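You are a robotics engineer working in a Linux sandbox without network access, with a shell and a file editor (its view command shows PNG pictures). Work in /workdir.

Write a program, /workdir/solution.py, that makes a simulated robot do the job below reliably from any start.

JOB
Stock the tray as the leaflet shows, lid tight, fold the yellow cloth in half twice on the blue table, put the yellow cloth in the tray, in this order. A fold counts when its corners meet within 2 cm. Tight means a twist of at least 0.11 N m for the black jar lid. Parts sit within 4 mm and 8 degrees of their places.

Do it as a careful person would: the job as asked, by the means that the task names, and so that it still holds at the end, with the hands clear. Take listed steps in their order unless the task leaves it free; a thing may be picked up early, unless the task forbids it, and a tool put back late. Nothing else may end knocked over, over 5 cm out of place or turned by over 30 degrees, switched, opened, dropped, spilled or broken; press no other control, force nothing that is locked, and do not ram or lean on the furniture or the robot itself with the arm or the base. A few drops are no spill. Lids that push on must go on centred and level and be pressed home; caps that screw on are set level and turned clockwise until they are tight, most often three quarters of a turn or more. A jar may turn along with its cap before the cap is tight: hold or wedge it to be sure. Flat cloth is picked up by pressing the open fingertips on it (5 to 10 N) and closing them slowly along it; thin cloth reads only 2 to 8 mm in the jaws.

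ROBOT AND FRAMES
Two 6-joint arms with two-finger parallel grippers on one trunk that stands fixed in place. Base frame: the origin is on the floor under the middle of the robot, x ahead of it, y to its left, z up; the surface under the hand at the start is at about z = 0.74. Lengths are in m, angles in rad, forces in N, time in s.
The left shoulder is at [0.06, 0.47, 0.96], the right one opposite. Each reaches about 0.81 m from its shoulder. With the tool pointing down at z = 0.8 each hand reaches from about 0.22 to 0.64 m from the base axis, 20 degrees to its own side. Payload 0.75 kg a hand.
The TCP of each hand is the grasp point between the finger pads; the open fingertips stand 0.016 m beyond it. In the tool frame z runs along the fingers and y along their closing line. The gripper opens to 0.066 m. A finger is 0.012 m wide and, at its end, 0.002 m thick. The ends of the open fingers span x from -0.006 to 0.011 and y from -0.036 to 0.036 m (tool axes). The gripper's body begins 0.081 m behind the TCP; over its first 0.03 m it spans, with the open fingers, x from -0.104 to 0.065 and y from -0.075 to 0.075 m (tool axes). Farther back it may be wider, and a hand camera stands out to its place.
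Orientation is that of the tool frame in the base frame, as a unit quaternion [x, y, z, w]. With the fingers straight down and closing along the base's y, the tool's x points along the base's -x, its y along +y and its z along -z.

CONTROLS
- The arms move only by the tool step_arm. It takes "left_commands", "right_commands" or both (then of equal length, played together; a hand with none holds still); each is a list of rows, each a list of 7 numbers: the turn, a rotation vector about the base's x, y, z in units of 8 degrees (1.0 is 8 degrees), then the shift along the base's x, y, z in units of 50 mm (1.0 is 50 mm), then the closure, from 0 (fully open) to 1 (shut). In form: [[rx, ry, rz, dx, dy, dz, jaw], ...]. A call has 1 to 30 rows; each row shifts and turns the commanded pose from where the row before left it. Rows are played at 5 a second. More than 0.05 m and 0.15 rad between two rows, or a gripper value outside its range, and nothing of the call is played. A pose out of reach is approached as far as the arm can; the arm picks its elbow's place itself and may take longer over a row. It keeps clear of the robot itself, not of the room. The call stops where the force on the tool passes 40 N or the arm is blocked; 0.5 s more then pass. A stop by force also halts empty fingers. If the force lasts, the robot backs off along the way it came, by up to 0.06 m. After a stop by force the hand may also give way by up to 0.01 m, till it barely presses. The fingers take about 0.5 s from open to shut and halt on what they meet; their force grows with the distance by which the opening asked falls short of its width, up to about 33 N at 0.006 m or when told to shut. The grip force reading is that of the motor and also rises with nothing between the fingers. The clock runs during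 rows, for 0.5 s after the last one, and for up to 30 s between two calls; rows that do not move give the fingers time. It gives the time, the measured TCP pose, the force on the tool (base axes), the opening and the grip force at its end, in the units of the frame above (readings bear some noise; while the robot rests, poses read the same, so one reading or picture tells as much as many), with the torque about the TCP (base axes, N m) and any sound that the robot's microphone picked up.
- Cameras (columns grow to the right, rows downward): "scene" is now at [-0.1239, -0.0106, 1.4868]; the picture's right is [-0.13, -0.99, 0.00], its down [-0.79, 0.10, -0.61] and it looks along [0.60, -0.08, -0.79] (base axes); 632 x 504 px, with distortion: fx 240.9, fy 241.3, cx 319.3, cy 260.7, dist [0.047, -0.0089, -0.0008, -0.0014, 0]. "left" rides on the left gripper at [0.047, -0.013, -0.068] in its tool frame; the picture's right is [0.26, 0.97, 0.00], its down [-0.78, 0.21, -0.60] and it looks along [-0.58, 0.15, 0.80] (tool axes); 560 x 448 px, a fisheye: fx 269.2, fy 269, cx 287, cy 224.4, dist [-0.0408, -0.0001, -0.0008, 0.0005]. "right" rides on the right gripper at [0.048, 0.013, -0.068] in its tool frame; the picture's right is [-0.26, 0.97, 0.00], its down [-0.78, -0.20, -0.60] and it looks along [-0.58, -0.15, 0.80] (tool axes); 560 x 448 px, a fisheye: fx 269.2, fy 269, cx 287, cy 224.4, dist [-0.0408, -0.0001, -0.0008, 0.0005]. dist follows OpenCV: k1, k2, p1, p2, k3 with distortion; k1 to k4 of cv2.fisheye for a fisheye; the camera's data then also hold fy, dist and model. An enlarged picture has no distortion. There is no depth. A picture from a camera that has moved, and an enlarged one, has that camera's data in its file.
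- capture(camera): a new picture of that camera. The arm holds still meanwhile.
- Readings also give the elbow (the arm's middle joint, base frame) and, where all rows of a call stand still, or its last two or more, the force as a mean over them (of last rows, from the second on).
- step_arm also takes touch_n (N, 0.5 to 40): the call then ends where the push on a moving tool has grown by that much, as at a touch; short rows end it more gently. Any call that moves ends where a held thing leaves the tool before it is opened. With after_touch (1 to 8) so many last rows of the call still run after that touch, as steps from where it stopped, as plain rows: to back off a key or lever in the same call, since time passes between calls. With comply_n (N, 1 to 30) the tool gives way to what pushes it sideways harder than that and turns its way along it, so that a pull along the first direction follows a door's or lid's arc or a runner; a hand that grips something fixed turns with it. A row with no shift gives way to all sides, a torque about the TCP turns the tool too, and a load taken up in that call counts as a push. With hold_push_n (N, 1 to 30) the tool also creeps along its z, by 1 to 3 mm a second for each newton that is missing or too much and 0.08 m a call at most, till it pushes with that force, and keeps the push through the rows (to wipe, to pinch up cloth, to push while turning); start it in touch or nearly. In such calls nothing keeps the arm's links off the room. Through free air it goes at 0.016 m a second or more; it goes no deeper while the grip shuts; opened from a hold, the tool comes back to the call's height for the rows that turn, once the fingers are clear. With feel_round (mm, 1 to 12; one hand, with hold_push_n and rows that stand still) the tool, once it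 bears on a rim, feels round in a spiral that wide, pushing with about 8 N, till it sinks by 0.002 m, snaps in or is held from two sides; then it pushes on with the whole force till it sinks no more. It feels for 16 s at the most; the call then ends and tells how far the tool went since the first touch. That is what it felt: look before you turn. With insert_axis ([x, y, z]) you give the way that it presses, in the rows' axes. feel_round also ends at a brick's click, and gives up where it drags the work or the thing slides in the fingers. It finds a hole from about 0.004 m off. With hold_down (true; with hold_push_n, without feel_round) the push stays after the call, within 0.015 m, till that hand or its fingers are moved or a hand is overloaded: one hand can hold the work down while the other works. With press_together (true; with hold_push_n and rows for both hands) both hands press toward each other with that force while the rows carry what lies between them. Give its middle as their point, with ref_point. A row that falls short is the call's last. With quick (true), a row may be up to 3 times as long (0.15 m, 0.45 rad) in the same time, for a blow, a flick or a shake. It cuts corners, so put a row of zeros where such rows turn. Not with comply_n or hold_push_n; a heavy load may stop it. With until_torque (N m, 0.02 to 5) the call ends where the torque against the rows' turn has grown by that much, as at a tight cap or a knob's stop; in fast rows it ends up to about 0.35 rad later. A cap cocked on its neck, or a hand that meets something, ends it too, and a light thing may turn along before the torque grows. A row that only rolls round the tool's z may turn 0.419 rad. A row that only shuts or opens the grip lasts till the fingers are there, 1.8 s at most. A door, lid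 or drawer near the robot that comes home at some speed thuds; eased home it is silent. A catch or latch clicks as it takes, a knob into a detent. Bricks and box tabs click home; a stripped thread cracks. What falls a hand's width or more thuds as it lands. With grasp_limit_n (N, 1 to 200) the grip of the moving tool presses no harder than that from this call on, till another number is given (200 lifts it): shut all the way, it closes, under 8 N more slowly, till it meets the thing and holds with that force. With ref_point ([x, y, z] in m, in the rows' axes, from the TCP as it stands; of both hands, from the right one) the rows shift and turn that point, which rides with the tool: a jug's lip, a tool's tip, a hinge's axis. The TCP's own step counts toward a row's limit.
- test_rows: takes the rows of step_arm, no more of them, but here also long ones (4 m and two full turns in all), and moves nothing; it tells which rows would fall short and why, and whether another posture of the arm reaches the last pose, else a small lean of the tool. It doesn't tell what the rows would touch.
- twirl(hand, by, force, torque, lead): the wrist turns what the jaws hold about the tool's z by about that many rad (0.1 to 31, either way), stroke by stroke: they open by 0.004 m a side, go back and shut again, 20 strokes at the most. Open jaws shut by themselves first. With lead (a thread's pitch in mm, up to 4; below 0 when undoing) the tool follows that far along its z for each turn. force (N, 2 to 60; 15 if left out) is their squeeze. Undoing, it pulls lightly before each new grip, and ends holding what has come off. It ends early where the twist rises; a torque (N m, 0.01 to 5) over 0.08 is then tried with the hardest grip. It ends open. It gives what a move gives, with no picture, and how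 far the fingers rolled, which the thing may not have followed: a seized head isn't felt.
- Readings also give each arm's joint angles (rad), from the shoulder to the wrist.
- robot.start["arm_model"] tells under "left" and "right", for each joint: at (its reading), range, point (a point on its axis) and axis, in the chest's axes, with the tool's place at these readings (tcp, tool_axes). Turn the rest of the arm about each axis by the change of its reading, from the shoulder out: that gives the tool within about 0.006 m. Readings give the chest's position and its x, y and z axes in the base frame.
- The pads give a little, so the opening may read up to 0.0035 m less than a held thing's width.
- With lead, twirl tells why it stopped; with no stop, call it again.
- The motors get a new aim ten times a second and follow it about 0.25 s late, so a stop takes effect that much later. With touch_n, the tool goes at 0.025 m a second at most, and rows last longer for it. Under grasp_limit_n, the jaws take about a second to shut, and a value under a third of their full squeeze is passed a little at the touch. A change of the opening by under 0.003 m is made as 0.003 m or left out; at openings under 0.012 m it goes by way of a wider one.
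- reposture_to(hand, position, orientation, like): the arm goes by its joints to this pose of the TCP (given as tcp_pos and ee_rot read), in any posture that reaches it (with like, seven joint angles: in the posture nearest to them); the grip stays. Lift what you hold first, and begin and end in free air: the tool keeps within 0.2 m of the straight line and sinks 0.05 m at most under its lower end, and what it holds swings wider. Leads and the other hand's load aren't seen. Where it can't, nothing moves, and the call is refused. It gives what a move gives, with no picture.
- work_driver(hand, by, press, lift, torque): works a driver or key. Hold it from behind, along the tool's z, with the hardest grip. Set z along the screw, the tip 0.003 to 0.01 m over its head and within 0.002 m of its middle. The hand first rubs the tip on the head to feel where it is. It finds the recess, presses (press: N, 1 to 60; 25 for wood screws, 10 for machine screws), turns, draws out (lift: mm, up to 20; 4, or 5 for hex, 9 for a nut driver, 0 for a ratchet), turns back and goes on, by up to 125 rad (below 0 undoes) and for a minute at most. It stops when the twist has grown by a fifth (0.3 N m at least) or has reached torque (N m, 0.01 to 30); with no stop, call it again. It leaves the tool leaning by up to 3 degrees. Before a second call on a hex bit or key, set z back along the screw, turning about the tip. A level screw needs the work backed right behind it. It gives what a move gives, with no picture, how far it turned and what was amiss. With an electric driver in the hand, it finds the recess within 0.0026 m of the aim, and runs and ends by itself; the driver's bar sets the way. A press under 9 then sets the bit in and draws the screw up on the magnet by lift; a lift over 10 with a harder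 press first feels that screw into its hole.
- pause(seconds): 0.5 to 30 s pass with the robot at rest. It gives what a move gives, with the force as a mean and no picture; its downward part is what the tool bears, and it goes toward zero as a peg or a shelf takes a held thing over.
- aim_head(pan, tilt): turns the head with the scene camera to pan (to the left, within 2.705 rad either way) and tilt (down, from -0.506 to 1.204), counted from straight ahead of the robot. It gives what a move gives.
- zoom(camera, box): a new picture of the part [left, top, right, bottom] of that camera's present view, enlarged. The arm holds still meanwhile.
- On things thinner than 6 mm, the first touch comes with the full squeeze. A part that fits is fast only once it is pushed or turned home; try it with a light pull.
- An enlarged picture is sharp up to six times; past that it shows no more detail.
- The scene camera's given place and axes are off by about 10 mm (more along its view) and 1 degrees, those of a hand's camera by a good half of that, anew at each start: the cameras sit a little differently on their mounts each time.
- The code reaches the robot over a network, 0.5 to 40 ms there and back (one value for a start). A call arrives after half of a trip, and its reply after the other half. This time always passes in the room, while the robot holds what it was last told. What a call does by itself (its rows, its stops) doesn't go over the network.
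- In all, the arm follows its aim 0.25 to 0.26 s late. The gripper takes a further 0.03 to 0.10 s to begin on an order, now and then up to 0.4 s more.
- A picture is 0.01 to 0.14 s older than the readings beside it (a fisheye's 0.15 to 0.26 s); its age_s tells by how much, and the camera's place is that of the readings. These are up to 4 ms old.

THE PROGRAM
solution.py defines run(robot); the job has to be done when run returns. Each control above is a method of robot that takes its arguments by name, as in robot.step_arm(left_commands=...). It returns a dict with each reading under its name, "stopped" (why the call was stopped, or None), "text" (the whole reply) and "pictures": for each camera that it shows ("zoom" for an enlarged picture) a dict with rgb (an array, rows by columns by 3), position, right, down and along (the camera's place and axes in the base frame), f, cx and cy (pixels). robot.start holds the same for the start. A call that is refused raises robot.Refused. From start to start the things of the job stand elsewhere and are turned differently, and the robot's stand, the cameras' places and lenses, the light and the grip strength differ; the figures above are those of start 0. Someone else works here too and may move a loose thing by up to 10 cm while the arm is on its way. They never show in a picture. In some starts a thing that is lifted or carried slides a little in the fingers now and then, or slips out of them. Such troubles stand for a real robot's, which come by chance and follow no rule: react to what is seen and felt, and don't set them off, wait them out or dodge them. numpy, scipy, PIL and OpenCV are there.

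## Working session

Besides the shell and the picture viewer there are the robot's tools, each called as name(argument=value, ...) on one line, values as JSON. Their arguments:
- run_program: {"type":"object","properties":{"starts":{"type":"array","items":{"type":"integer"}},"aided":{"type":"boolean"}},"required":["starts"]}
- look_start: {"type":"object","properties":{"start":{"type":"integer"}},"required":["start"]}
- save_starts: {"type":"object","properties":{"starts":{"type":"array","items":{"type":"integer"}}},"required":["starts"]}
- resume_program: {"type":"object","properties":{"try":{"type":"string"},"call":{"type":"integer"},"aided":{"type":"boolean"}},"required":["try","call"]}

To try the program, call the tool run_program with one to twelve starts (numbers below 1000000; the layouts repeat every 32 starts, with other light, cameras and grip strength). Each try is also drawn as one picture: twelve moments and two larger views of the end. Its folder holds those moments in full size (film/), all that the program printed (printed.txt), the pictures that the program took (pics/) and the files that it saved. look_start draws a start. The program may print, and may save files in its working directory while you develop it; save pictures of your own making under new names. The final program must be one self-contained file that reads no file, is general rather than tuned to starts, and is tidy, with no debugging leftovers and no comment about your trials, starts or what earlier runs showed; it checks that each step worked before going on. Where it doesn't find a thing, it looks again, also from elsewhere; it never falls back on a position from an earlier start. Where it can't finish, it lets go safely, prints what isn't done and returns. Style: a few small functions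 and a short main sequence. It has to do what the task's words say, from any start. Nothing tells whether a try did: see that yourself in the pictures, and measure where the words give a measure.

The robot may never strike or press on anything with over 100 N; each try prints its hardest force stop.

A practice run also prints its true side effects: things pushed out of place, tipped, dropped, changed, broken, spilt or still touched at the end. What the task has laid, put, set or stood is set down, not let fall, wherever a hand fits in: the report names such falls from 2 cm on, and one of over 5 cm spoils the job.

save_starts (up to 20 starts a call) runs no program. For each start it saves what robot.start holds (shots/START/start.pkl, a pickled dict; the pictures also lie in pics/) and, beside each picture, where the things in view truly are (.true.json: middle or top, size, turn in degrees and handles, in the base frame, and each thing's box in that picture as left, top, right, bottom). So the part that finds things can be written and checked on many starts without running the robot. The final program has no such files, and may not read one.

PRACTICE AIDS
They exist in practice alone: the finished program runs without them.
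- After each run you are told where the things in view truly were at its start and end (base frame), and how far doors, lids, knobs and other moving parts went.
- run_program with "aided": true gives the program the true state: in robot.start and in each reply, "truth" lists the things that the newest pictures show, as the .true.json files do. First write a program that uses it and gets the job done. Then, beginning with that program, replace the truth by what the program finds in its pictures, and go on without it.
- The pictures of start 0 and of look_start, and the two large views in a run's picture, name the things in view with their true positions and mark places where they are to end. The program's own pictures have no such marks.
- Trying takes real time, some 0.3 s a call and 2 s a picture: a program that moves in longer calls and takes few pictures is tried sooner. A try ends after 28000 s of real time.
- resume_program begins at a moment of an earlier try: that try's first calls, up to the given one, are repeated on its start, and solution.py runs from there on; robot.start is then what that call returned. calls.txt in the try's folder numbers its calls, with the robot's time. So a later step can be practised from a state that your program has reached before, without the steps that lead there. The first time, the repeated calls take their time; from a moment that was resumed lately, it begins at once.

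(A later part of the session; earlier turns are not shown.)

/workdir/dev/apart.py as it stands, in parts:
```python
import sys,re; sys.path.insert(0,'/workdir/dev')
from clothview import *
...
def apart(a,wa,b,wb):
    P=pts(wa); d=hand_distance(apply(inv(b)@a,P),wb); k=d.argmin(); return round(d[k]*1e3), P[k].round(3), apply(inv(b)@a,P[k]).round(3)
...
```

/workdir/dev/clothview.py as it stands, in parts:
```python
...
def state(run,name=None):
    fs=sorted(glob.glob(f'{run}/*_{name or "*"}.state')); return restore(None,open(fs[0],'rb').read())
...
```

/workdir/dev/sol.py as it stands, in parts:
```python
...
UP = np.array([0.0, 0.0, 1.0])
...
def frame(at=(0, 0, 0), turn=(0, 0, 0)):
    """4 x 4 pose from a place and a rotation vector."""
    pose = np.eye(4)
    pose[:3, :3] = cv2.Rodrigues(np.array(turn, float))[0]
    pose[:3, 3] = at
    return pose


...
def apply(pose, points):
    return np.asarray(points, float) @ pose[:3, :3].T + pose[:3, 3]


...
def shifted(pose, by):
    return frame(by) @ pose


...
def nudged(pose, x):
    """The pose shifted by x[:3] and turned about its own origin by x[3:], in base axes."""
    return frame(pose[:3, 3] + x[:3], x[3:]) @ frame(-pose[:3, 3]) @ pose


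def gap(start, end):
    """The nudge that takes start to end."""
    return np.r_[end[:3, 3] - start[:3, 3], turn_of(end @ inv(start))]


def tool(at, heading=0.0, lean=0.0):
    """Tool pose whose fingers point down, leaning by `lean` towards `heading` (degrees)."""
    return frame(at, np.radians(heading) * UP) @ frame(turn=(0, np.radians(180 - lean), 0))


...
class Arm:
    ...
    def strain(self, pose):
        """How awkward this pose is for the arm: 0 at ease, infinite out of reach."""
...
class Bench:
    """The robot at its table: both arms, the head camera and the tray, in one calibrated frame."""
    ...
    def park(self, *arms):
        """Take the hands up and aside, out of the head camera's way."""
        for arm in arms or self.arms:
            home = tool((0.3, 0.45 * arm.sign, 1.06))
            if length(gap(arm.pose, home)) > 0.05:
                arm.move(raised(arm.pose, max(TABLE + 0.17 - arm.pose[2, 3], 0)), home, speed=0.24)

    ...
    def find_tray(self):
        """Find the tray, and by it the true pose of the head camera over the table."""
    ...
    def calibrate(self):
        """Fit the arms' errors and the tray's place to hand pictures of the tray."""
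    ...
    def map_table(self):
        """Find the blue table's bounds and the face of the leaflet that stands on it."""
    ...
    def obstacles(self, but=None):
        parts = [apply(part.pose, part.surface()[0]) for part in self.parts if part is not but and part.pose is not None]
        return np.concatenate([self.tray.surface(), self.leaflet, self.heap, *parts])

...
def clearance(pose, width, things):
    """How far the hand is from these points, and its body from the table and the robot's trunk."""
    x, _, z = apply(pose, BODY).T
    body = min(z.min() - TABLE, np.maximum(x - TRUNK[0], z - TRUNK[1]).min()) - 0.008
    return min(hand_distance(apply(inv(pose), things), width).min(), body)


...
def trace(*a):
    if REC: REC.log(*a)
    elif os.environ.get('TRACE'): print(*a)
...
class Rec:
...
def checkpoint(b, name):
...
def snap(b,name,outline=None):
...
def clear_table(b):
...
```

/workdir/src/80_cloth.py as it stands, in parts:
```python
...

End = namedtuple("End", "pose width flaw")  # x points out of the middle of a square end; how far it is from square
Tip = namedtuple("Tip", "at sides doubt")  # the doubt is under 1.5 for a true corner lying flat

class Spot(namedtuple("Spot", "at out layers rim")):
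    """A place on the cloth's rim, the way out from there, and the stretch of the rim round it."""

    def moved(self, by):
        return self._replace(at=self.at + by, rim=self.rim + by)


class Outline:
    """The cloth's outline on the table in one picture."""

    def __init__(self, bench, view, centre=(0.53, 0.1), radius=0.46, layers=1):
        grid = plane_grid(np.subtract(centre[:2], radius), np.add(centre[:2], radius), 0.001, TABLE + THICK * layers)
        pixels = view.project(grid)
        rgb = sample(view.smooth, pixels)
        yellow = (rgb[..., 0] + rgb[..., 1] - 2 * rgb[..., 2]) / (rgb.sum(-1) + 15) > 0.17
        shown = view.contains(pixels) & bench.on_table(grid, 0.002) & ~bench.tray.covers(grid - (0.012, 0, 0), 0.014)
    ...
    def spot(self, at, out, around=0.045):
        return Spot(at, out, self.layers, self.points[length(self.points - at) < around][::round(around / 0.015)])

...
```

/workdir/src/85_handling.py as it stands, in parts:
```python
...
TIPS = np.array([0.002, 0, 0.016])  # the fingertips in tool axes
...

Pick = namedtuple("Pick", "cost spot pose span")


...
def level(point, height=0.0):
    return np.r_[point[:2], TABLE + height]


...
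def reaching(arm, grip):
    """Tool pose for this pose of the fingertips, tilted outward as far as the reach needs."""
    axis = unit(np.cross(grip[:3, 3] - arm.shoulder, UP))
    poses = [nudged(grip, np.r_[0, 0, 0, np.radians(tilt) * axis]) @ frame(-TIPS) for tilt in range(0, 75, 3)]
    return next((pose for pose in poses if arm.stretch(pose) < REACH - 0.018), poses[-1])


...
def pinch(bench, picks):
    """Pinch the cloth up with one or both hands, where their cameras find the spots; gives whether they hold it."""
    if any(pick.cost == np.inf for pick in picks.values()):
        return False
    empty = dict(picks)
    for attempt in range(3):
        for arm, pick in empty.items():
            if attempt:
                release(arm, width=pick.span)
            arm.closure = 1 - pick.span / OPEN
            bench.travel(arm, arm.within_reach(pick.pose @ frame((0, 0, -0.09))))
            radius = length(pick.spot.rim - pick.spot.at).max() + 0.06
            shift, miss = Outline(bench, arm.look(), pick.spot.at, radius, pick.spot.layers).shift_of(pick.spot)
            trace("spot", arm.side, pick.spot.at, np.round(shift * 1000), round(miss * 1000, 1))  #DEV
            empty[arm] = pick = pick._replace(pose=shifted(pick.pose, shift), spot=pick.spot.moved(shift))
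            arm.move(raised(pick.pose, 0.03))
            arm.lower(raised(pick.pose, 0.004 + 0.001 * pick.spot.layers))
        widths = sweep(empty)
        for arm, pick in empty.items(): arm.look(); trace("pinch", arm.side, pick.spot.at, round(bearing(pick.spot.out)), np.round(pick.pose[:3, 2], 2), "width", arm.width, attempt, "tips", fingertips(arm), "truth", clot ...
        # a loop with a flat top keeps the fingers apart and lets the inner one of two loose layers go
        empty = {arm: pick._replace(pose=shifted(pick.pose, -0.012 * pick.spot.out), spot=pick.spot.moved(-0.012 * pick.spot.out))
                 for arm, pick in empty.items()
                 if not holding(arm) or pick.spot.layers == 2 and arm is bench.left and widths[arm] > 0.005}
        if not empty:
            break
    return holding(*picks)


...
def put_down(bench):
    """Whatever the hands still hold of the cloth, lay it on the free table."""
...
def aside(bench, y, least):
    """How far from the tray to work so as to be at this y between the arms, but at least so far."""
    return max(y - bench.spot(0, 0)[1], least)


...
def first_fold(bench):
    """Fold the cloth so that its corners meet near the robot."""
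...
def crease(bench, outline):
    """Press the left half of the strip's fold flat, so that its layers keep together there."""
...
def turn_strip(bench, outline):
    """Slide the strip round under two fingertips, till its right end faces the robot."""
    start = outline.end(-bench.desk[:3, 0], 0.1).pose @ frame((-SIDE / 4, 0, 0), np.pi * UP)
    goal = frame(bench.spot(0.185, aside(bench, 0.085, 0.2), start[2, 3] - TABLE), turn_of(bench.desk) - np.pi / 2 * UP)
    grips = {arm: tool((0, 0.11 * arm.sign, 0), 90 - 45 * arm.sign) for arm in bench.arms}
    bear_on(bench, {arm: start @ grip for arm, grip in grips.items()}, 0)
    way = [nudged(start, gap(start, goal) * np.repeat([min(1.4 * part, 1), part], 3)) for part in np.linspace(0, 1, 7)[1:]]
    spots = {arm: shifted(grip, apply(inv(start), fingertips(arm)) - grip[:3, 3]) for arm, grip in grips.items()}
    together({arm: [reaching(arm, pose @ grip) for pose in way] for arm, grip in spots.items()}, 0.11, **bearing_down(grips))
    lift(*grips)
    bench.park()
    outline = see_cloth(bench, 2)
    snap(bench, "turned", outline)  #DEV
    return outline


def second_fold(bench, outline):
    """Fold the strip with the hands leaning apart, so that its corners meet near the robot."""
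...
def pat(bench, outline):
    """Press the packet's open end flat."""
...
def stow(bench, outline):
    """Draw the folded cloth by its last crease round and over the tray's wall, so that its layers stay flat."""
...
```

```bash
cd /workdir && python3 - <<'EOF'
p='src/85_handling.py'; s=open(p).read()
s=s.replace('''        empty = {arm: pick._replace(pose=shifted(pick.pose, -0.012 * pick.spot.out), spot=pick.spot.moved(-0.012 * pick.spot.out))
                 for arm, pick in empty.items()
''','''        empty = {arm: pick.moved((0.018 - pick.span) * pick.spot.out) for arm, pick in empty.items()
''')
s=s.replace("empty[arm] = pick = pick._replace(pose=shifted(pick.pose, shift), spot=pick.spot.moved(shift))","empty[arm] = pick = pick.moved(shift)")
s=s.replace('''Pick = namedtuple("Pick", "cost spot pose span")
''','''
class Pick(namedtuple("Pick", "cost spot pose span")):
    """A tool pose from which the fingers, set down a span apart, pinch the cloth at a spot."""

    def moved(self, by):
        return self._replace(pose=shifted(self.pose, by), spot=self.spot._replace(at=self.spot.at + by, rim=self.spot.rim + by))
''')
open(p,'w').write(s)
p='src/80_cloth.py'; s=open(p).read()
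a=s.index('class Spot('); b=s.index('class Outline')
s=s[:a]+s[b:]
s=s.replace('End = namedtuple','Spot = namedtuple("Spot", "at out layers rim")  # a place on the rim, the way out from there, and the rim round it\nEnd = namedtuple',1)
open(p,'w').write(s)
EOF
cat > exp/cloth4.py <<'EOF'
VARIANT={'limit':420,'iron':0}
def run(robot):
    robot=Rec(robot); b=Bench(robot); seed=int(robot.start['left_tcp_pos'][0]*1e4)+int(robot.start['right_tcp_pos'][1]*1e4)
    b.park(); b.find_tray(); b.calibrate(); b.map_table(); clear_table(b); b.park()
    checkpoint(b,'clear')
    for attempt in range(8):
        VARIANT['iron']=int(seed%4>0); trace('variant',VARIANT)
        try:
            o=first_fold(b); checkpoint(b,'fold1')
            if VARIANT['iron']: crease(b,o)
            o=turn_strip(b,o); checkpoint(b,'turned'); o=second_fold(b,o); checkpoint(b,'fold2'); o=pat(b,o); checkpoint(b,'patted')
            stow(b,o); b.park(); snap(b,'end'); return
        except Trouble as e:
            print(e); trace('trouble',e); snap(b,'trouble')
            if robot.last['time']>VARIANT['limit']-100: return
            try: put_down(b)
            except Trouble: pass
EOF
python3 build.py exp/cloth4.py && cat > dev/chk89.py <<'EOF'
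import sys,os,re; sys.path.insert(0,'/workdir/dev')
from clothview import *
from apart import apart
import sol,time
def fake(b,c,size,layers,yaw=0):
    o=Outline.__new__(Outline); P=frame(level(c,0.002*layers),np.radians(yaw)*UP); hx,hy=size[0]/2,size[1]/2
    k=apply(P,[(-hx,hy,0),(hx,hy,0),(hx,-hy,0),(-hx,-hy,0)]); o.points=np.concatenate([np.linspace(k[i-1],k[i],300) for i in range(4)])
    o.layers=layers; o.centre=level(c,0.002*layers); o.share=1; return o
def report(b,poses,label):
    things=b.obstacles()
    print('   ',label,'tilt',[round(np.degrees(np.arccos(-p[2,2]))) for p in poses.values()],'strain',[float(round(a.strain(p),1)) for a,p in poses.items()],'room',[round(1000*clearance(p,0.02,things)) for p in poses.values()],'apart',apart(poses[b.left],0.0,poses[b.right],0.0)[0] if len(poses)==2 else '', 'tips',[apply(p,TIPS).round(3).tolist() for p in poses.values()])
for s in map(int,sys.argv[1:]):
    run=f'runs/031_start{s}'; b=state(run,'clear'); b.loose=[]; print(s,b.spot(0,0)); T={}
    sol.fingertips=lambda a:T[a]
    def bear(bench,grips,w):
        report(b,{a:reaching(a,g) for a,g in grips.items()},'bear')
        for a,g in grips.items(): T[a]=g[:3,3]
    def tog(paths,speed=0,**k):
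        for i in range(len(next(iter(paths.values())))): report(b,{a:p[i] for a,p in paths.items()},'way')
    sol.bear_on=bear; sol.together=tog; sol.lift=lambda *a:None; sol.snap=lambda *a:None; b.park=lambda *a:None; sol.bearing_down=lambda a:{}
    strip=fake(b,b.spot(0.1,aside(b,0.06,0.2)),(0.16,0.32),2); packet=fake(b,b.spot(0.1,aside(b,-0.01,0.115)),(0.16,0.16),4)
    sol.see_cloth=lambda b,l:strip
    crease(b,strip); turn_strip(b,strip); pat(b,packet)
EOF
python3 dev/chk89.py 0 5 8
```

```text
0 [ 0.245  -0.1637  0.74  ]
    bear tilt [0] strain [0.1] room [70] apart  tips [[0.418, 0.175, 0.744]]
    bear tilt [0] strain [0.1] room [70] apart  tips [[0.418, 0.142, 0.744]]
    bear tilt [0, 0] strain [0.4, 0.3] room [70, 48] apart 43 tips [[0.345, 0.17, 0.744], [0.345, -0.05, 0.744]]
    way tilt [0, 0] strain [0.3, 0.2] room [70, 48] apart 43 tips [[0.393, 0.172, 0.744], [0.336, -0.04, 0.744]]
    way tilt [0, 0] strain [0.1, 0.1] room [70, 62] apart 43 tips [[0.44, 0.167, 0.744], [0.33, -0.024, 0.744]]
    way tilt [0, 0] strain [0.1, 0.0] room [70, 66] apart 43 tips [[0.482, 0.155, 0.744], [0.327, -0.0, 0.744]]
    way tilt [0, 0] strain [0.5, 0.5] room [63, 70] apart 43 tips [[0.52, 0.138, 0.744], [0.329, 0.028, 0.744]]
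    way tilt [6, 6] strain [0.6, 0.5] room [63, 63] apart 53 tips [[0.536, 0.113, 0.744], [0.324, 0.057, 0.744]]
    way tilt [12, 12] strain [0.6, 0.5] room [54, 55] apart 32 tips [[0.54, 0.085, 0.744], [0.32, 0.085, 0.744]]
    bear tilt [0] strain [0.2] room [36] apart  tips [[0.285, 0.018, 0.748]]
    bear tilt [0] strain [0.2] room [24] apart  tips [[0.273, 0.028, 0.748]]
5 [ 0.25  -0.059  0.74 ]
    bear tilt [0] strain [0.0] room [70] apart  tips [[0.423, 0.256, 0.744]]
    bear tilt [0] strain [0.1] room [70] apart  tips [[0.423, 0.223, 0.744]]
    bear tilt [0, 3] strain [0.3, 0.7] room [70, 40] apart 46 tips [[0.35, 0.251, 0.744], [0.35, 0.031, 0.744]]
    way tilt [0, 3] strain [0.2, 0.6] room [70, 43] apart 46 tips [[0.398, 0.247, 0.744], [0.341, 0.035, 0.744]]
    way tilt [0, 3] strain [0.1, 0.7] room [70, 41] apart 46 tips [[0.445, 0.236, 0.744], [0.335, 0.046, 0.744]]
    way tilt [0, 9] strain [0.0, 0.4] room [70, 54] apart 55 tips [[0.487, 0.219, 0.744], [0.332, 0.063, 0.744]]
    way tilt [0, 15] strain [0.0, 0.4] room [56, 51] apart 64 tips [[0.525, 0.196, 0.744], [0.334, 0.086, 0.744]]
    way tilt [0, 21] strain [0.5, 0.4] room [44, 42] apart 63 tips [[0.541, 0.169, 0.744], [0.329, 0.113, 0.744]]
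    way tilt [6, 27] strain [0.4, 0.5] room [41, 34] apart 39 tips [[0.545, 0.141, 0.744], [0.325, 0.141, 0.744]]
    bear tilt [0] strain [0.2] room [41] apart  tips [[0.29, 0.084, 0.748]]
    bear tilt [0] strain [0.2] room [29] apart  tips [[0.278, 0.094, 0.748]]
8 [ 0.295  -0.1104  0.74  ]
    bear tilt [0] strain [0.1] room [70] apart  tips [[0.468, 0.205, 0.744]]
    bear tilt [0] strain [0.1] room [70] apart  tips [[0.468, 0.172, 0.744]]
    bear tilt [0, 0] strain [0.4, 0.6] room [70, 42] apart 43 tips [[0.395, 0.2, 0.744], [0.395, -0.02, 0.744]]
    way tilt [0, 0] strain [0.2, 0.5] room [70, 47] apart 43 tips [[0.443, 0.196, 0.744], [0.386, -0.017, 0.744]]
    way tilt [0, 0] strain [0.1, 0.5] room [70, 48] apart 43 tips [[0.49, 0.185, 0.744], [0.38, -0.006, 0.744]]
    way tilt [0, 3] strain [0.4, 0.5] room [70, 58] apart 47 tips [[0.532, 0.167, 0.744], [0.377, 0.012, 0.744]]
    way tilt [9, 9] strain [0.6, 0.4] room [59, 59] apart 53 tips [[0.57, 0.145, 0.744], [0.379, 0.035, 0.744]]
    way tilt [18, 12] strain [0.5, 0.6] room [46, 55] apart 23 tips [[0.586, 0.118, 0.744], [0.374, 0.061, 0.744]]
    way tilt [24, 18] strain [0.4, 0.6] room [37, 47] apart -4 tips [[0.59, 0.09, 0.744], [0.37, 0.09, 0.744]]
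    bear tilt [0] strain [0.2] room [74] apart  tips [[0.335, 0.033, 0.748]]
    bear tilt [0] strain [0.2] room [74] apart  tips [[0.323, 0.043, 0.748]]
```

```bash
cd /workdir && cat > dev/chk90.py <<'EOF'
import sys,os,re; sys.path.insert(0,'/workdir/dev')
from clothview import *
from apart import apart
B={s:state(f'runs/031_start{s}','clear') for s in (0,5,8,22)}
for hl in (0,22,45,70,90):
  for hr in (45,90,110,135,160,180):
    out=[]
    for s,b in B.items():
        b.loose=[]; things=b.obstacles()
        start=frame(b.spot(0.1,aside(b,0.06,0.2),0.004)); goal=frame(b.spot(0.185,aside(b,0.085,0.2),0.004),-np.pi/2*UP)
        way=[nudged(start,gap(start,goal)*np.repeat([min(1.4*p,1),p],3)) for p in (0,0.3,0.7,1)]
        g={b.left:tool((0,0.12,0),hl),b.right:tool((0,-0.12,0),hr)}
        P=[{a:reaching(a,w@x) for a,x in g.items()} for w in way]
        out.append((min(apart(p[b.left],0,p[b.right],0)[0] for p in P),round(max(a.strain(q) for p in P for a,q in p.items()),1),round(1000*min(clearance(q,0,things) for p in P for q in p.values()))))
    o=np.array(out); print(hl,hr,o[:,0].min(),o[:,1].max(),o[:,2].min())
EOF
python3 dev/chk90.py
```

```text
0 45 33.0 1.2 40.0
0 90 5.0 0.9 42.0
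0 110 4.0 0.7 44.0
0 135 4.0 0.8 39.0
0 160 27.0 1.0 32.0
0 180 32.0 1.2 35.0
22 45 39.0 1.2 37.0
22 90 11.0 0.9 37.0
22 110 11.0 0.7 37.0
22 135 10.0 0.8 37.0
22 160 21.0 1.0 32.0
22 180 37.0 1.2 35.0
45 45 33.0 1.2 32.0
45 90 8.0 0.9 32.0
45 110 4.0 0.7 32.0
45 135 3.0 0.8 32.0
45 160 33.0 1.0 32.0
45 180 31.0 1.2 32.0
70 45 39.0 1.2 33.0
70 90 10.0 0.9 33.0
70 110 13.0 0.7 33.0
70 135 15.0 0.8 33.0
70 160 39.0 1.0 32.0
70 180 38.0 1.2 33.0
90 45 48.0 1.2 33.0
90 90 25.0 0.9 33.0
90 110 30.0 0.9 33.0
90 135 28.0 0.9 33.0
90 160 48.0 1.0 32.0
90 180 61.0 1.2 33.0
```

```bash
cd /workdir && python3 - <<'EOF'
p='src/85_handling.py'; s=open(p).read()
s=s.replace("grips = {arm: tool((0, 0.11 * arm.sign, 0), 90 - 45 * arm.sign) for arm in bench.arms}","grips = {arm: tool((0, 0.12 * arm.sign, 0), 130 - 40 * arm.sign) for arm in bench.arms}")
open(p,'w').write(s)
EOF
python3 build.py exp/cloth4.py && python3 dev/chk89.py 8 | tail -9
```

```text
    bear tilt [0, 0] strain [0.8, 0.7] room [70, 44] apart 91 tips [[0.395, 0.21, 0.744], [0.395, -0.03, 0.744]]
    way tilt [0, 0] strain [0.6, 0.5] room [70, 40] apart 91 tips [[0.446, 0.205, 0.744], [0.384, -0.026, 0.744]]
    way tilt [0, 0] strain [0.4, 0.5] room [70, 44] apart 91 tips [[0.495, 0.194, 0.744], [0.375, -0.014, 0.744]]
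    way tilt [0, 0] strain [0.6, 0.7] room [70, 48] apart 91 tips [[0.539, 0.174, 0.744], [0.37, 0.005, 0.744]]
    way tilt [12, 6] strain [0.6, 0.6] room [62, 57] apart 85 tips [[0.578, 0.15, 0.744], [0.37, 0.03, 0.744]]
    way tilt [18, 12] strain [0.7, 0.5] room [53, 57] apart 75 tips [[0.596, 0.121, 0.744], [0.364, 0.059, 0.744]]
    way tilt [24, 18] strain [0.7, 0.5] room [42, 47] apart 58 tips [[0.6, 0.09, 0.744], [0.36, 0.09, 0.744]]
    bear tilt [0] strain [0.2] room [74] apart  tips [[0.335, 0.033, 0.748]]
    bear tilt [0] strain [0.2] room [74] apart  tips [[0.323, 0.043, 0.748]]
```

run_program(starts=[0,1,2,3,4,5,8,11,13,14,18,19], aided=true)

```text
start 0: the program ran to its end; ended at 404 s after 269 calls; force stops 0; side effects: trial jar on the floor; trial lid on the floor; trial stick on the floor; trial spray on the floor; trial roller on the floor; picture: runs/032_start0/film.png
truly, at the start (base frame, m): white tester jar middle [0.428, 0.024, 0.766], turned -115.0 degrees; tester spray middle [0.358, 0.119, 0.779], turned 15.0 degrees; orange roll-on middle [0.615, 0.052, 0.775], turned -66.0 degrees; massage stick middle [0.475, -0.083, 0.749], turned -88.0 degrees; black jar lid middle [0.501, 0.01, 0.747], turned -99.0 degrees; yellow cloth middle [0.541, 0.269, 0.758], its own corners [[0.503, 0.198, 0.741], [0.442, 0.336, 0.742], [0.588, 0.251, 0.767], [0.619, 0.146, 0.741]], 29% lying open; blue table top [0.546, 0.018, 0.74], turned 90.0 degrees; tray top [0.416, -0.282, 0.746], turned -90.0 degrees; wooden tray middle [0.45, -0.282, 0.755], turned -90.0 degrees; red coupling middle [0.516, 0.572, 0.748], turned 90.0 degrees
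truly, at the end (base frame, m): yellow cloth middle [0.408, -0.272, 0.751], its own corners [[0.487, -0.195, 0.751], [0.464, -0.208, 0.754], [0.498, -0.216, 0.747], [0.481, -0.197, 0.752]], 26% lying open; blue table top [0.546, 0.018, 0.74], turned 90.0 degrees; tray top [0.416, -0.282, 0.746], turned -90.0 degrees; spray carton middle [0.346, -0.56, 0.756], turned -6.0 degrees; soap middle [0.461, -0.56, 0.75], turned -6.0 degrees; wooden tray middle [0.45, -0.282, 0.755], turned -90.0 degrees; red coupling middle [0.516, 0.572, 0.748], turned 90.0 degrees; balm tin middle [0.551, -0.565, 0.749], turned -90.0 degrees; gift box inner wall middle [0.446, -0.673, 0.741], turned to -0.0 degrees (shut 90.0, open 0.0); blue coupling middle [0.461, 0.672, 0.748], turned 90.0 degrees; gift box right front ear middle [0.325, -0.726, 0.741], turned to -0.0 degrees (shut 90.0, open 0.0); gift box wall top middle [0.446, -0.7, 0.741], turned to -0.0 degrees (shut 90.0, open 0.0); gift box front wall middle [0.446, -0.728, 0.741], turned to -0.0 degrees (shut 90.0, open 0.0)
truly, parts that move: gift box inner wall turns from 90 (shut) to 0 (open) degrees: -0 at the start, -0 to -0 on the way, -0 at the end; gift box right front ear turns from 90 (shut) to 0 (open) degrees: -0 at the start, -0 to -0 on the way, -0 at the end; gift box wall top turns from 90 (shut) to 0 (open) degrees: -0 at the start, -0 to -0 on the way, -0 at the end; gift box front wall turns from 90 (shut) to 0 (open) degrees: -0 at the start, -0 to -0 on the way, -0 at the end

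start 1: the program ran to its end; ended at 388 s after 255 calls; force stops 0; side effects: trial jar on the floor; trial lid on the floor; trial stick on the floor; trial spray on the floor; trial roller broken; picture: runs/032_start1/film.png
truly, at the start (base frame, m): white tester jar middle [0.428, 0.22, 0.766], turned 163.0 degrees; tester spray middle [0.39, 0.119, 0.779], turned -48.0 degrees; orange roll-on middle [0.472, 0.031, 0.775], turned -25.0 degrees; massage stick middle [0.454, -0.083, 0.749], turned -62.0 degrees; black jar lid middle [0.347, 0.009, 0.747], turned 91.0 degrees; yellow cloth middle [0.548, 0.353, 0.757], its own corners [[0.504, 0.285, 0.741], [0.478, 0.408, 0.769], [0.589, 0.332, 0.768], [0.615, 0.229, 0.742]], 28% lying open; blue table top [0.546, 0.018, 0.74], turned 90.0 degrees; tray top [0.416, -0.282, 0.746], turned -90.0 degrees; wooden tray middle [0.45, -0.282, 0.755], turned -90.0 degrees
truly, at the end (base frame, m): white tester jar middle [0.55, 0.439, 0.022], turned 159.0 degrees; yellow cloth middle [0.381, -0.094, 0.747], its own corners [[0.423, 0.009, 0.741], [0.414, 0.003, 0.744], [0.433, -0.007, 0.741], [0.402, -0.004, 0.741]], 25% lying open; blue table top [0.546, 0.018, 0.74], turned 90.0 degrees; tray top [0.416, -0.282, 0.746], turned -90.0 degrees; wooden tray middle [0.45, -0.282, 0.755], turned -90.0 degrees; tray leaflet middle [0.729, -0.145, 0.873], turned -92.0 degrees; soap middle [0.461, -0.56, 0.75], turned -6.0 degrees; spray carton middle [0.346, -0.56, 0.756], turned -6.0 degrees; red coupling middle [0.516, 0.572, 0.748], turned 90.0 degrees; balm tin middle [0.551, -0.565, 0.749], turned -90.0 degrees; blue coupling middle [0.461, 0.672, 0.748], turned 90.0 degrees
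truly, parts that move: gift box inner wall turns from 90 (shut) to 0 (open) degrees: -0 at the start, -0 to -0 on the way, -0 at the end; gift box right front ear turns from 90 (shut) to 0 (open) degrees: -0 at the start, -0 to -0 on the way, -0 at the end; gift box wall top turns from 90 (shut) to 0 (open) degrees: -0 at the start, -0 to -0 on the way, -0 at the end; gift box front wall turns from 90 (shut) to 0 (open) degrees: -0 at the start, -0 to -0 on the way, -0 at the end
the cloth could not be carried

start 2: the program ran to its end; ended at 417 s after 294 calls; force stops 0; side effects: trial jar on the floor; trial lid on the floor; trial spray on the floor; trial roller broken; compress cloth is still touched; picture: runs/032_start2/film.png
truly, at the start (base frame, m): white tester jar middle [0.544, 0.084, 0.766], turned 114.0 degrees; tester spray middle [0.508, 0.185, 0.779], turned 75.0 degrees; orange roll-on middle [0.28, 0.043, 0.775], turned -27.0 degrees; massage stick middle [0.412, -0.047, 0.749], turned -74.0 degrees; black jar lid middle [0.459, 0.07, 0.747], turned -119.0 degrees; yellow cloth middle [0.57, 0.298, 0.758], its own corners [[0.517, 0.238, 0.741], [0.494, 0.38, 0.742], [0.631, 0.268, 0.755], [0.627, 0.163, 0.741]], 28% lying open; blue table top [0.546, 0.018, 0.74], turned 90.0 degrees; tray top [0.416, -0.282, 0.746], turned -90.0 degrees; wooden tray middle [0.45, -0.282, 0.755], turned -90.0 degrees; tray leaflet middle [0.746, -0.186, 0.873], turned -91.0 degrees
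truly, at the end (base frame, m): yellow cloth middle [0.414, -0.025, 0.773], its own corners [[0.302, 0.1, 0.741], [0.248, -0.03, 0.741], [0.436, -0.039, 0.776], [0.503, 0.065, 0.858]], 45% lying open; blue table top [0.546, 0.018, 0.74], turned 90.0 degrees; tray top [0.416, -0.282, 0.746], turned -90.0 degrees; wooden tray middle [0.45, -0.282, 0.755], turned -90.0 degrees; tray leaflet middle [0.746, -0.186, 0.873], turned -91.0 degrees
truly, parts that move: gift box inner wall turns from 90 (shut) to 0 (open) degrees: -0 at the start, -0 to -0 on the way, -0 at the end; gift box right front ear turns from 90 (shut) to 0 (open) degrees: -0 at the start, -0 to -0 on the way, -0 at the end; gift box wall top turns from 90 (shut) to 0 (open) degrees: -0 at the start, -0 to -0 on the way, -0 at the end; gift box front wall turns from 90 (shut) to 0 (open) degrees: -0 at the start, -0 to -0 on the way, -0 at the end
the cloth did not lie flat

start 3: the program ran to its end; ended at 455 s after 313 calls; force stops 0; side effects: trial jar on the floor; trial stick on the floor; trial spray on the floor; trial roller broken; compress cloth is still touched; picture: runs/032_start3/film.png
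truly, at the start (base frame, m): white tester jar middle [0.498, 0.133, 0.766], turned 73.0 degrees; tester spray middle [0.442, 0.022, 0.779], turned -59.0 degrees; orange roll-on middle [0.492, -0.109, 0.775], turned 145.0 degrees; massage stick middle [0.376, -0.092, 0.749], turned -107.0 degrees; black jar lid middle [0.315, 0.026, 0.747], turned -125.0 degrees; yellow cloth middle [0.529, 0.352, 0.758], its own corners [[0.484, 0.29, 0.741], [0.429, 0.433, 0.753], [0.563, 0.338, 0.778], [0.616, 0.258, 0.743]], 29% lying open; blue table top [0.546, 0.018, 0.74], turned 90.0 degrees; tray top [0.416, -0.282, 0.746], turned -90.0 degrees; wooden tray middle [0.45, -0.282, 0.755], turned -90.0 degrees; tray leaflet middle [0.739, -0.124, 0.873], turned -89.0 degrees
truly, at the end (base frame, m): yellow cloth middle [0.405, -0.033, 0.77], its own corners [[0.239, -0.018, 0.742], [0.462, -0.11, 0.783], [0.501, 0.072, 0.857], [0.27, 0.058, 0.741]], 43% lying open; blue table top [0.546, 0.018, 0.74], turned 90.0 degrees; tray top [0.416, -0.282, 0.746], turned -90.0 degrees; tray leaflet middle [0.739, -0.124, 0.873], turned -89.0 degrees; wooden tray middle [0.45, -0.282, 0.755], turned -90.0 degrees
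truly, parts that move: gift box inner wall turns from 90 (shut) to 0 (open) degrees: -0 at the start, -0 to -0 on the way, -0 at the end; gift box right front ear turns from 90 (shut) to 0 (open) degrees: -0 at the start, -0 to -0 on the way, -0 at the end; gift box wall top turns from 90 (shut) to 0 (open) degrees: -0 at the start, -0 to -0 on the way, -0 at the end; gift box front wall turns from 90 (shut) to 0 (open) degrees: -0 at the start, -0 to -0 on the way, -0 at the end
the cloth did not lie flat

start 4: the program ran to its end; ended at 440 s after 300 calls; force stops 1, the hardest at 40 N; side effects: trial jar on the floor; trial lid on the floor; trial stick on the floor; trial spray on the floor; trial roller on the floor; picture: runs/032_start4/film.png
truly, at the start (base frame, m): white tester jar middle [0.551, -0.107, 0.766], turned 162.0 degrees; tester spray middle [0.302, 0.171, 0.779], turned -117.0 degrees; orange roll-on middle [0.328, 0.053, 0.775], turned 97.0 degrees; massage stick middle [0.358, -0.083, 0.749], turned -127.0 degrees; black jar lid middle [0.455, 0.05, 0.747], turned 119.0 degrees; yellow cloth middle [0.563, 0.325, 0.756], its own corners [[0.498, 0.278, 0.741], [0.511, 0.428, 0.742], [0.619, 0.298, 0.756], [0.587, 0.2, 0.741]], 31% lying open; blue table top [0.546, 0.018, 0.74], turned 90.0 degrees; tray top [0.416, -0.282, 0.746], turned -90.0 degrees; wooden tray middle [0.45, -0.282, 0.755], turned -90.0 degrees; tray leaflet middle [0.732, -0.202, 0.873], turned -90.0 degrees
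truly, at the end (base frame, m): white tester jar middle [0.031, -0.343, 0.022], turned -45.0 degrees; black jar lid middle [0.209, 0.24, 0.007], turned 41.0 degrees; yellow cloth middle [0.395, -0.27, 0.751], its own corners [[0.459, -0.17, 0.757], [0.447, -0.217, 0.751], [0.44, -0.203, 0.747], [0.459, -0.17, 0.752]], 28% lying open; blue table top [0.546, 0.018, 0.74], turned 90.0 degrees; tray top [0.416, -0.282, 0.746], turned -90.0 degrees; spray carton middle [0.346, -0.56, 0.756], turned -6.0 degrees; soap middle [0.461, -0.56, 0.75], turned -6.0 degrees; wooden tray middle [0.45, -0.282, 0.755], turned -90.0 degrees; red coupling middle [0.516, 0.572, 0.748], turned 90.0 degrees; balm tin middle [0.551, -0.565, 0.749], turned -90.0 degrees; gift box inner wall middle [0.446, -0.673, 0.741], turned to -0.0 degrees (shut 90.0, open 0.0); blue coupling middle [0.461, 0.672, 0.748], turned 90.0 degrees; gift box right front ear middle [0.326, -0.726, 0.741], turned to -0.0 degrees (shut 90.0, open 0.0); gift box wall top middle [0.446, -0.7, 0.741], turned to -0.0 degrees (shut 90.0, open 0.0); gift box front wall middle [0.446, -0.727, 0.741], turned to -0.0 degrees (shut 90.0, open 0.0)
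truly, parts that move: gift box inner wall turns from 90 (shut) to 0 (open) degrees: -0 at the start, -0 to -0 on the way, -0 at the end; gift box right front ear turns from 90 (shut) to 0 (open) degrees: -0 at the start, -0 to -0 on the way, -0 at the end; gift box wall top turns from 90 (shut) to 0 (open) degrees: -0 at the start, -0 to -0 on the way, -0 at the end; gift box front wall turns from 90 (shut) to 0 (open) degrees: -0 at the start, -0 to -0 on the way, -0 at the end

start 5: the program ran to its end; ended at 408 s after 286 calls; force stops 1, the hardest at 40 N; side effects: trial jar on the floor; trial lid on the floor; trial spray on the floor; trial roller broken; compress cloth is still touched; picture: runs/032_start5/film.png
truly, at the start (base frame, m): white tester jar middle [0.507, 0.015, 0.766], turned 103.0 degrees; tester spray middle [0.508, 0.206, 0.779], turned -122.0 degrees; orange roll-on middle [0.418, -0.022, 0.775], turned 173.0 degrees; massage stick middle [0.405, 0.033, 0.749], turned -100.0 degrees; black jar lid middle [0.341, 0.144, 0.747], turned -74.0 degrees; yellow cloth middle [0.585, 0.425, 0.758], its own corners [[0.574, 0.35, 0.741], [0.493, 0.452, 0.766], [0.609, 0.419, 0.78], [0.707, 0.349, 0.742]], 26% lying open; blue table top [0.546, 0.118, 0.74], turned 90.0 degrees; tray top [0.416, -0.182, 0.746], turned -90.0 degrees; wooden tray middle [0.45, -0.182, 0.755], turned -90.0 degrees; red coupling middle [0.516, 0.672, 0.748], turned 90.0 degrees
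truly, at the end (base frame, m): white tester jar middle [0.819, 1.794, 0.022], turned 47.0 degrees; yellow cloth middle [0.441, 0.136, 0.773], its own corners [[0.567, 0.226, 0.748], [0.355, 0.19, 0.813], [0.365, 0.197, 0.807], [0.577, 0.221, 0.741]], 38% lying open; blue table top [0.546, 0.118, 0.74], turned 90.0 degrees; tray top [0.416, -0.182, 0.746], turned -90.0 degrees; wooden tray middle [0.45, -0.182, 0.755], turned -90.0 degrees; tray leaflet middle [0.74, -0.117, 0.873], turned -90.0 degrees
truly, parts that move: gift box right front ear turns from 90 (shut) to 0 (open) degrees: -0 at the start, -0 to -0 on the way, -0 at the end; gift box inner wall turns from 90 (shut) to 0 (open) degrees: -0 at the start, -0 to -0 on the way, -0 at the end; gift box wall top turns from 90 (shut) to 0 (open) degrees: -0 at the start, -0 to -0 on the way, -0 at the end; gift box front wall turns from 90 (shut) to 0 (open) degrees: -0 at the start, -0 to -0 on the way, -0 at the end; gift box right side turns from 90 (shut) to 0 (open) degrees: 0 at the start, 0 to 0 on the way, 0 at the end
the cloth could not be carried

start 8: the program ran to its end; ended at 424 s after 291 calls; force stops 1, the hardest at 40 N; side effects: trial jar on the floor; trial stick on the floor; trial spray on the floor; trial roller broken; compress cloth is still touched; picture: runs/032_start8/film.png
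truly, at the start (base frame, m): white tester jar middle [0.502, 0.214, 0.766], turned 130.0 degrees; tester spray middle [0.611, 0.081, 0.779], turned 102.0 degrees; orange roll-on middle [0.343, 0.042, 0.775], turned -9.0 degrees; massage stick middle [0.431, 0.026, 0.749], turned -119.0 degrees; black jar lid middle [0.538, 0.003, 0.747], turned -108.0 degrees; yellow cloth middle [0.587, 0.379, 0.758], its own corners [[0.549, 0.308, 0.741], [0.5, 0.455, 0.741], [0.642, 0.381, 0.771], [0.644, 0.257, 0.741]], 30% lying open; blue table top [0.596, 0.068, 0.74], turned 90.0 degrees; tray top [0.466, -0.232, 0.746], turned -90.0 degrees; wooden tray middle [0.5, -0.232, 0.755], turned -90.0 degrees
truly, at the end (base frame, m): white tester jar middle [0.251, 0.148, 0.028], turned 131.0 degrees; tester spray middle [0.175, 0.209, 0.015], turned -121.0 degrees; massage stick middle [0.289, 0.307, 0.01], turned 73.0 degrees; black jar lid middle [0.487, -0.038, 0.747], turned -101.0 degrees; yellow cloth middle [0.523, 0.105, 0.747], its own corners [[0.415, 0.29, 0.741], [0.365, 0.012, 0.759], [0.618, -0.073, 0.761], [0.643, 0.181, 0.758]], 79% lying open; blue table top [0.596, 0.068, 0.74], turned 90.0 degrees; tray top [0.466, -0.232, 0.746], turned -90.0 degrees; spray carton middle [0.396, -0.51, 0.756], turned -6.0 degrees; soap middle [0.511, -0.51, 0.75], turned -6.0 degrees; tray leaflet middle [0.794, -0.162, 0.873], turned -89.0 degrees; gift box right front ear middle [0.376, -0.676, 0.741], turned to -0.0 degrees (shut 90.0, open 0.0); gift box inner wall middle [0.496, -0.623, 0.741], turned to -0.0 degrees (shut 90.0, open 0.0); gift box wall top middle [0.496, -0.65, 0.741], turned to -0.0 degrees (shut 90.0, open 0.0); wooden tray middle [0.5, -0.232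, 0.755], turned -90.0 degrees; balm tin middle [0.601, -0.515, 0.749], turned -90.0 degrees; gift box front wall middle [0.496, -0.677, 0.741], turned to -0.0 degrees (shut 90.0, open 0.0)
truly, parts that move: gift box right front ear turns from 90 (shut) to 0 (open) degrees: -0 at the start, -0 to -0 on the way, -0 at the end; gift box inner wall turns from 90 (shut) to 0 (open) degrees: -0 at the start, -0 to -0 on the way, -0 at the end; gift box wall top turns from 90 (shut) to 0 (open) degrees: -0 at the start, -0 to -0 on the way, -0 at the end; gift box front wall turns from 90 (shut) to 0 (open) degrees: -0 at the start, -0 to -0 on the way, -0 at the end
the cloth could not be carried
practice time is up

start 11: the program ran to its end; ended at 403 s after 269 calls; force stops 0; side effects: trial jar on the floor; trial lid on the floor; trial spray on the floor; trial roller broken; picture: runs/032_start11/film.png
truly, at the start (base frame, m): white tester jar middle [0.469, 0.085, 0.766], turned -35.0 degrees; tester spray middle [0.563, 0.013, 0.779], turned 95.0 degrees; orange roll-on middle [0.508, -0.128, 0.775], turned -154.0 degrees; massage stick middle [0.363, -0.04, 0.749], turned -94.0 degrees; black jar lid middle [0.382, 0.143, 0.747], turned -176.0 degrees; yellow cloth middle [0.57, 0.308, 0.757], its own corners [[0.504, 0.264, 0.741], [0.556, 0.415, 0.744], [0.585, 0.276, 0.767], [0.592, 0.162, 0.743]], 29% lying open; blue table top [0.546, 0.018, 0.74], turned 90.0 degrees; tray top [0.416, -0.282, 0.746], turned -90.0 degrees; wooden tray middle [0.45, -0.282, 0.755], turned -90.0 degrees
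truly, at the end (base frame, m): massage stick middle [0.331, -0.026, 0.75], turned 28.0 degrees; yellow cloth middle [0.399, -0.259, 0.751], its own corners [[0.469, -0.191, 0.757], [0.472, -0.192, 0.763], [0.475, -0.178, 0.751], [0.445, -0.172, 0.755]], 26% lying open; blue table top [0.546, 0.018, 0.74], turned 90.0 degrees; tray top [0.416, -0.282, 0.746], turned -90.0 degrees; spray carton middle [0.346, -0.56, 0.756], turned -6.0 degrees; soap middle [0.461, -0.56, 0.75], turned -6.0 degrees; wooden tray middle [0.45, -0.282, 0.755], turned -90.0 degrees; red coupling middle [0.516, 0.572, 0.748], turned 90.0 degrees; balm tin middle [0.551, -0.565, 0.749], turned -90.0 degrees; gift box inner wall middle [0.446, -0.673, 0.741], turned to -0.0 degrees (shut 90.0, open 0.0); blue coupling middle [0.461, 0.672, 0.748], turned 90.0 degrees; gift box right front ear middle [0.325, -0.726, 0.741], turned to -0.0 degrees (shut 90.0, open 0.0); gift box wall top middle [0.446, -0.7, 0.741], turned to -0.0 degrees (shut 90.0, open 0.0); gift box front wall middle [0.446, -0.728, 0.741], turned to -0.0 degrees (shut 90.0, open 0.0)
truly, parts that move: gift box inner wall turns from 90 (shut) to 0 (open) degrees: -0 at the start, -0 to -0 on the way, -0 at the end; gift box right front ear turns from 90 (shut) to 0 (open) degrees: -0 at the start, -0 to -0 on the way, -0 at the end; gift box wall top turns from 90 (shut) to 0 (open) degrees: -0 at the start, -0 to -0 on the way, -0 at the end; gift box front wall turns from 90 (shut) to 0 (open) degrees: -0 at the start, -0 to -0 on the way, -0 at the end

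start 13: the program ran to its end; ended at 504 s after 355 calls; force stops 1, the hardest at 40 N; side effects: trial jar on the floor; trial lid on the floor; trial stick on the floor; trial spray on the floor; trial roller on the floor; picture: runs/032_start13/film.png
truly, at the start (base frame, m): white tester jar middle [0.518, 0.048, 0.766], turned 12.0 degrees; tester spray middle [0.498, -0.118, 0.779], turned -117.0 degrees; orange roll-on middle [0.366, -0.017, 0.775], turned 150.0 degrees; massage stick middle [0.49, -0.044, 0.749], turned -61.0 degrees; black jar lid middle [0.293, -0.068, 0.747], turned -70.0 degrees; yellow cloth middle [0.565, 0.259, 0.759], its own corners [[0.509, 0.194, 0.741], [0.493, 0.339, 0.741], [0.626, 0.24, 0.756], [0.58, 0.129, 0.742]], 29% lying open; blue table top [0.546, 0.018, 0.74], turned 90.0 degrees; tray top [0.416, -0.282, 0.746], turned -90.0 degrees; wooden tray middle [0.45, -0.282, 0.755], turned -90.0 degrees; tray leaflet middle [0.73, -0.172, 0.873], turned -90.0 degrees
truly, at the end (base frame, m): white tester jar middle [0.122, 0.42, 0.026], turned 40.0 degrees; massage stick middle [0.189, -0.209, 0.01], turned -154.0 degrees; black jar lid middle [0.225, -0.154, 0.007], turned -67.0 degrees; yellow cloth middle [0.41, -0.264, 0.75], its own corners [[0.484, -0.187, 0.757], [0.48, -0.182, 0.757], [0.484, -0.191, 0.749], [0.486, -0.191, 0.747]], 25% lying open; blue table top [0.546, 0.018, 0.74], turned 90.0 degrees; tray top [0.416, -0.282, 0.746], turned -90.0 degrees; spray carton middle [0.346, -0.56, 0.756], turned -6.0 degrees; soap middle [0.461, -0.56, 0.75], turned -6.0 degrees; wooden tray middle [0.45, -0.282, 0.755], turned -90.0 degrees; red coupling middle [0.516, 0.572,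 0.748], turned 90.0 degrees; gift box inner wall middle [0.446, -0.673, 0.741], turned to -0.0 degrees (shut 90.0, open 0.0); balm tin middle [0.551, -0.565, 0.749], turned -90.0 degrees; blue coupling middle [0.461, 0.672, 0.748], turned 90.0 degrees; gift box right front ear middle [0.326, -0.726, 0.741], turned to -0.0 degrees (shut 90.0, open 0.0); gift box wall top middle [0.446, -0.7, 0.741], turned to -0.0 degrees (shut 90.0, open 0.0); gift box front wall middle [0.446, -0.727, 0.741], turned to -0.0 degrees (shut 90.0, open 0.0)
truly, parts that move: gift box inner wall turns from 90 (shut) to 0 (open) degrees: -0 at the start, -0 to -0 on the way, -0 at the end; gift box right front ear turns from 90 (shut) to 0 (open) degrees: -0 at the start, -0 to -0 on the way, -0 at the end; gift box wall top turns from 90 (shut) to 0 (open) degrees: -0 at the start, -0 to -0 on the way, -0 at the end; gift box front wall turns from 90 (shut) to 0 (open) degrees: -0 at the start, -0 to -0 on the way, -0 at the end

start 14: the program ran to its end; ended at 420 s after 289 calls; force stops 1, the hardest at 40 N; side effects: trial jar on the floor; trial lid on the floor; trial stick on the floor; trial spray on the floor; trial roller broken; picture: runs/032_start14/film.png
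truly, at the start (base frame, m): white tester jar middle [0.397, 0.121, 0.766], turned 169.0 degrees; tester spray middle [0.488, 0.066, 0.779], turned -15.0 degrees; orange roll-on middle [0.488, -0.028, 0.775], turned -157.0 degrees; massage stick middle [0.494, -0.103, 0.749], turned -87.0 degrees; black jar lid middle [0.554, 0.027, 0.747], turned 133.0 degrees; yellow cloth middle [0.562, 0.341, 0.757], its own corners [[0.507, 0.279, 0.741], [0.502, 0.444, 0.75], [0.606, 0.308, 0.761], [0.616, 0.208, 0.743]], 28% lying open; blue table top [0.546, 0.018, 0.74], turned 90.0 degrees; tray top [0.416, -0.282, 0.746], turned -90.0 degrees; wooden tray middle [0.45, -0.282, 0.755], turned -90.0 degrees
truly, at the end (base frame, m): orange roll-on middle [-8.445, 3.457, -59.967], turned -158.0 degrees; massage stick middle [0.23, -0.202, 0.01], turned -57.0 degrees; black jar lid middle [0.201, 0.211, 0.007], turned -179.0 degrees; yellow cloth middle [0.41, -0.265, 0.751], its own corners [[0.493, -0.205, 0.755], [0.497, -0.21, 0.763], [0.492, -0.188, 0.747], [0.478, -0.185, 0.75]], 26% lying open; blue table top [0.546, 0.018, 0.74], turned 90.0 degrees; tray top [0.416, -0.282, 0.746], turned -90.0 degrees; spray carton middle [0.346, -0.56, 0.756], turned -6.0 degrees; soap middle [0.461, -0.56, 0.75], turned -6.0 degrees; wooden tray middle [0.45, -0.282, 0.755], turned -90.0 degrees; red coupling middle [0.516, 0.572, 0.748], turned 90.0 degrees; gift box inner wall middle [0.446, -0.673, 0.741], turned to -0.0 degrees (shut 90.0, open 0.0); balm tin middle [0.551, -0.565, 0.749], turned -90.0 degrees; gift box right front ear middle [0.326, -0.726, 0.741], turned to -0.0 degrees (shut 90.0, open 0.0); blue coupling middle [0.461, 0.672, 0.748], turned 90.0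 degrees; gift box wall top middle [0.446, -0.7, 0.741], turned to -0.0 degrees (shut 90.0, open 0.0); gift box front wall middle [0.446, -0.727, 0.741], turned to -0.0 degrees (shut 90.0, open 0.0)
truly, parts that move: gift box inner wall turns from 90 (shut) to 0 (open) degrees: -0 at the start, -0 to -0 on the way, -0 at the end; gift box right front ear turns from 90 (shut) to 0 (open) degrees: -0 at the start, -0 to -0 on the way, -0 at the end; gift box wall top turns from 90 (shut) to 0 (open) degrees: -0 at the start, -0 to -0 on the way, -0 at the end; gift box front wall turns from 90 (shut) to 0 (open) degrees: -0 at the start, -0 to -0 on the way, -0 at the end

start 18: the program ran to its end; ended at 440 s after 290 calls; force stops 0; side effects: trial lid on the floor; trial stick on the floor; trial spray on the floor; trial roller on the floor; picture: runs/032_start18/film.png
truly, at the start (base frame, m): white tester jar middle [0.57, 0.025, 0.766], turned -174.0 degrees; tester spray middle [0.495, -0.16, 0.779], turned -116.0 degrees; orange roll-on middle [0.379, -0.088, 0.775], turned 86.0 degrees; massage stick middle [0.412, -0.151, 0.749], turned -123.0 degrees; black jar lid middle [0.521, -0.062, 0.747], turned -28.0 degrees; yellow cloth middle [0.515, 0.242, 0.757], its own corners [[0.45, 0.182, 0.741], [0.457, 0.339, 0.743], [0.566, 0.229, 0.756], [0.565, 0.132, 0.741]], 29% lying open; blue table top [0.546, -0.032, 0.74], turned 90.0 degrees; tray top [0.416, -0.332, 0.746], turned -90.0 degrees
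truly, at the end (base frame, m): white tester jar middle [0.569, 0.051, 0.766], turned -171.0 degrees; massage stick middle [0.217, 0.216, 0.01], turned 10.0 degrees; yellow cloth middle [0.411, -0.318, 0.751], its own corners [[0.487, -0.241, 0.749], [0.479, -0.241, 0.75], [0.486, -0.25, 0.755], [0.485, -0.249, 0.775]], 25% lying open; blue table top [0.546, -0.032, 0.74], turned 90.0 degrees; tray top [0.416, -0.332, 0.746], turned -90.0 degrees; spray carton middle [0.346, -0.61, 0.756], turned -6.0 degrees; wooden tray middle [0.45, -0.332, 0.755], turned -90.0 degrees; soap middle [0.461, -0.61, 0.75], turned -6.0 degrees; red coupling middle [0.516, 0.522, 0.748], turned 90.0 degrees; blue coupling middle [0.461, 0.622, 0.748], turned 90.0 degrees; balm tin middle [0.551, -0.615, 0.749], turned -90.0 degrees; gift box inner wall middle [0.446, -0.723, 0.741], turned to -0.0 degrees (shut 90.0, open 0.0)
truly, parts that move: gift box inner wall turns from 90 (shut) to 0 (open) degrees: -0 at the start, -0 to -0 on the way, -0 at the end; gift box wall top turns from 90 (shut) to 0 (open) degrees: -0 at the start, -0 to -0 on the way, -0 at the end

start 19: the program ran to its end; ended at 355 s after 250 calls; force stops 1, the hardest at 40 N; side effects: trial lid on the floor; trial spray on the floor; trial roller broken; compress cloth is still touched; picture: runs/032_start19/film.png
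truly, at the start (base frame, m): white tester jar middle [0.483, 0.062, 0.766], turned -27.0 degrees; tester spray middle [0.29, 0.131, 0.779], turned -52.0 degrees; orange roll-on middle [0.425, 0.106, 0.775], turned 142.0 degrees; massage stick middle [0.501, -0.01, 0.749], turned -110.0 degrees; black jar lid middle [0.419, 0.208, 0.747], turned 124.0 degrees; yellow cloth middle [0.532, 0.38, 0.759], its own corners [[0.508, 0.302, 0.741], [0.423, 0.427, 0.742], [0.548, 0.379, 0.788], [0.635, 0.287, 0.741]], 30% lying open; blue table top [0.546, 0.068, 0.74], turned 90.0 degrees; tray top [0.416, -0.232, 0.746], turned -90.0 degrees; red coupling middle [0.516, 0.622, 0.748], turned 90.0 degrees; wooden tray middle [0.45, -0.232, 0.755], turned -90.0 degrees; yellow plug middle [0.624, 0.623, 0.746], turned 90.0 degrees
truly, at the end (base frame, m): yellow cloth middle [0.434, 0.087, 0.776], its own corners [[0.363, 0.128, 0.86], [0.374, 0.118, 0.771], [0.557, 0.189, 0.741], [0.549, 0.186, 0.75]], 37% lying open; blue table top [0.546, 0.068, 0.74], turned 90.0 degrees; tray top [0.416, -0.232, 0.746], turned -90.0 degrees; wooden tray middle [0.45, -0.232, 0.755], turned -90.0 degrees; tray leaflet middle [0.728, -0.154, 0.873], turned -93.0 degrees
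truly, parts that move: gift box inner wall turns from 90 (shut) to 0 (open) degrees: -0 at the start, -0 to -0 on the way, -0 at the end; gift box right front ear turns from 90 (shut) to 0 (open) degrees: -0 at the start, -0 to -0 on the way, -0 at the end; gift box wall top turns from 90 (shut) to 0 (open) degrees: -0 at the start, -0 to -0 on the way, -0 at the end; gift box front wall turns from 90 (shut) to 0 (open) degrees: -0 at the start, -0 to -0 on the way, -0 at the end
the cloth could not be carried
```

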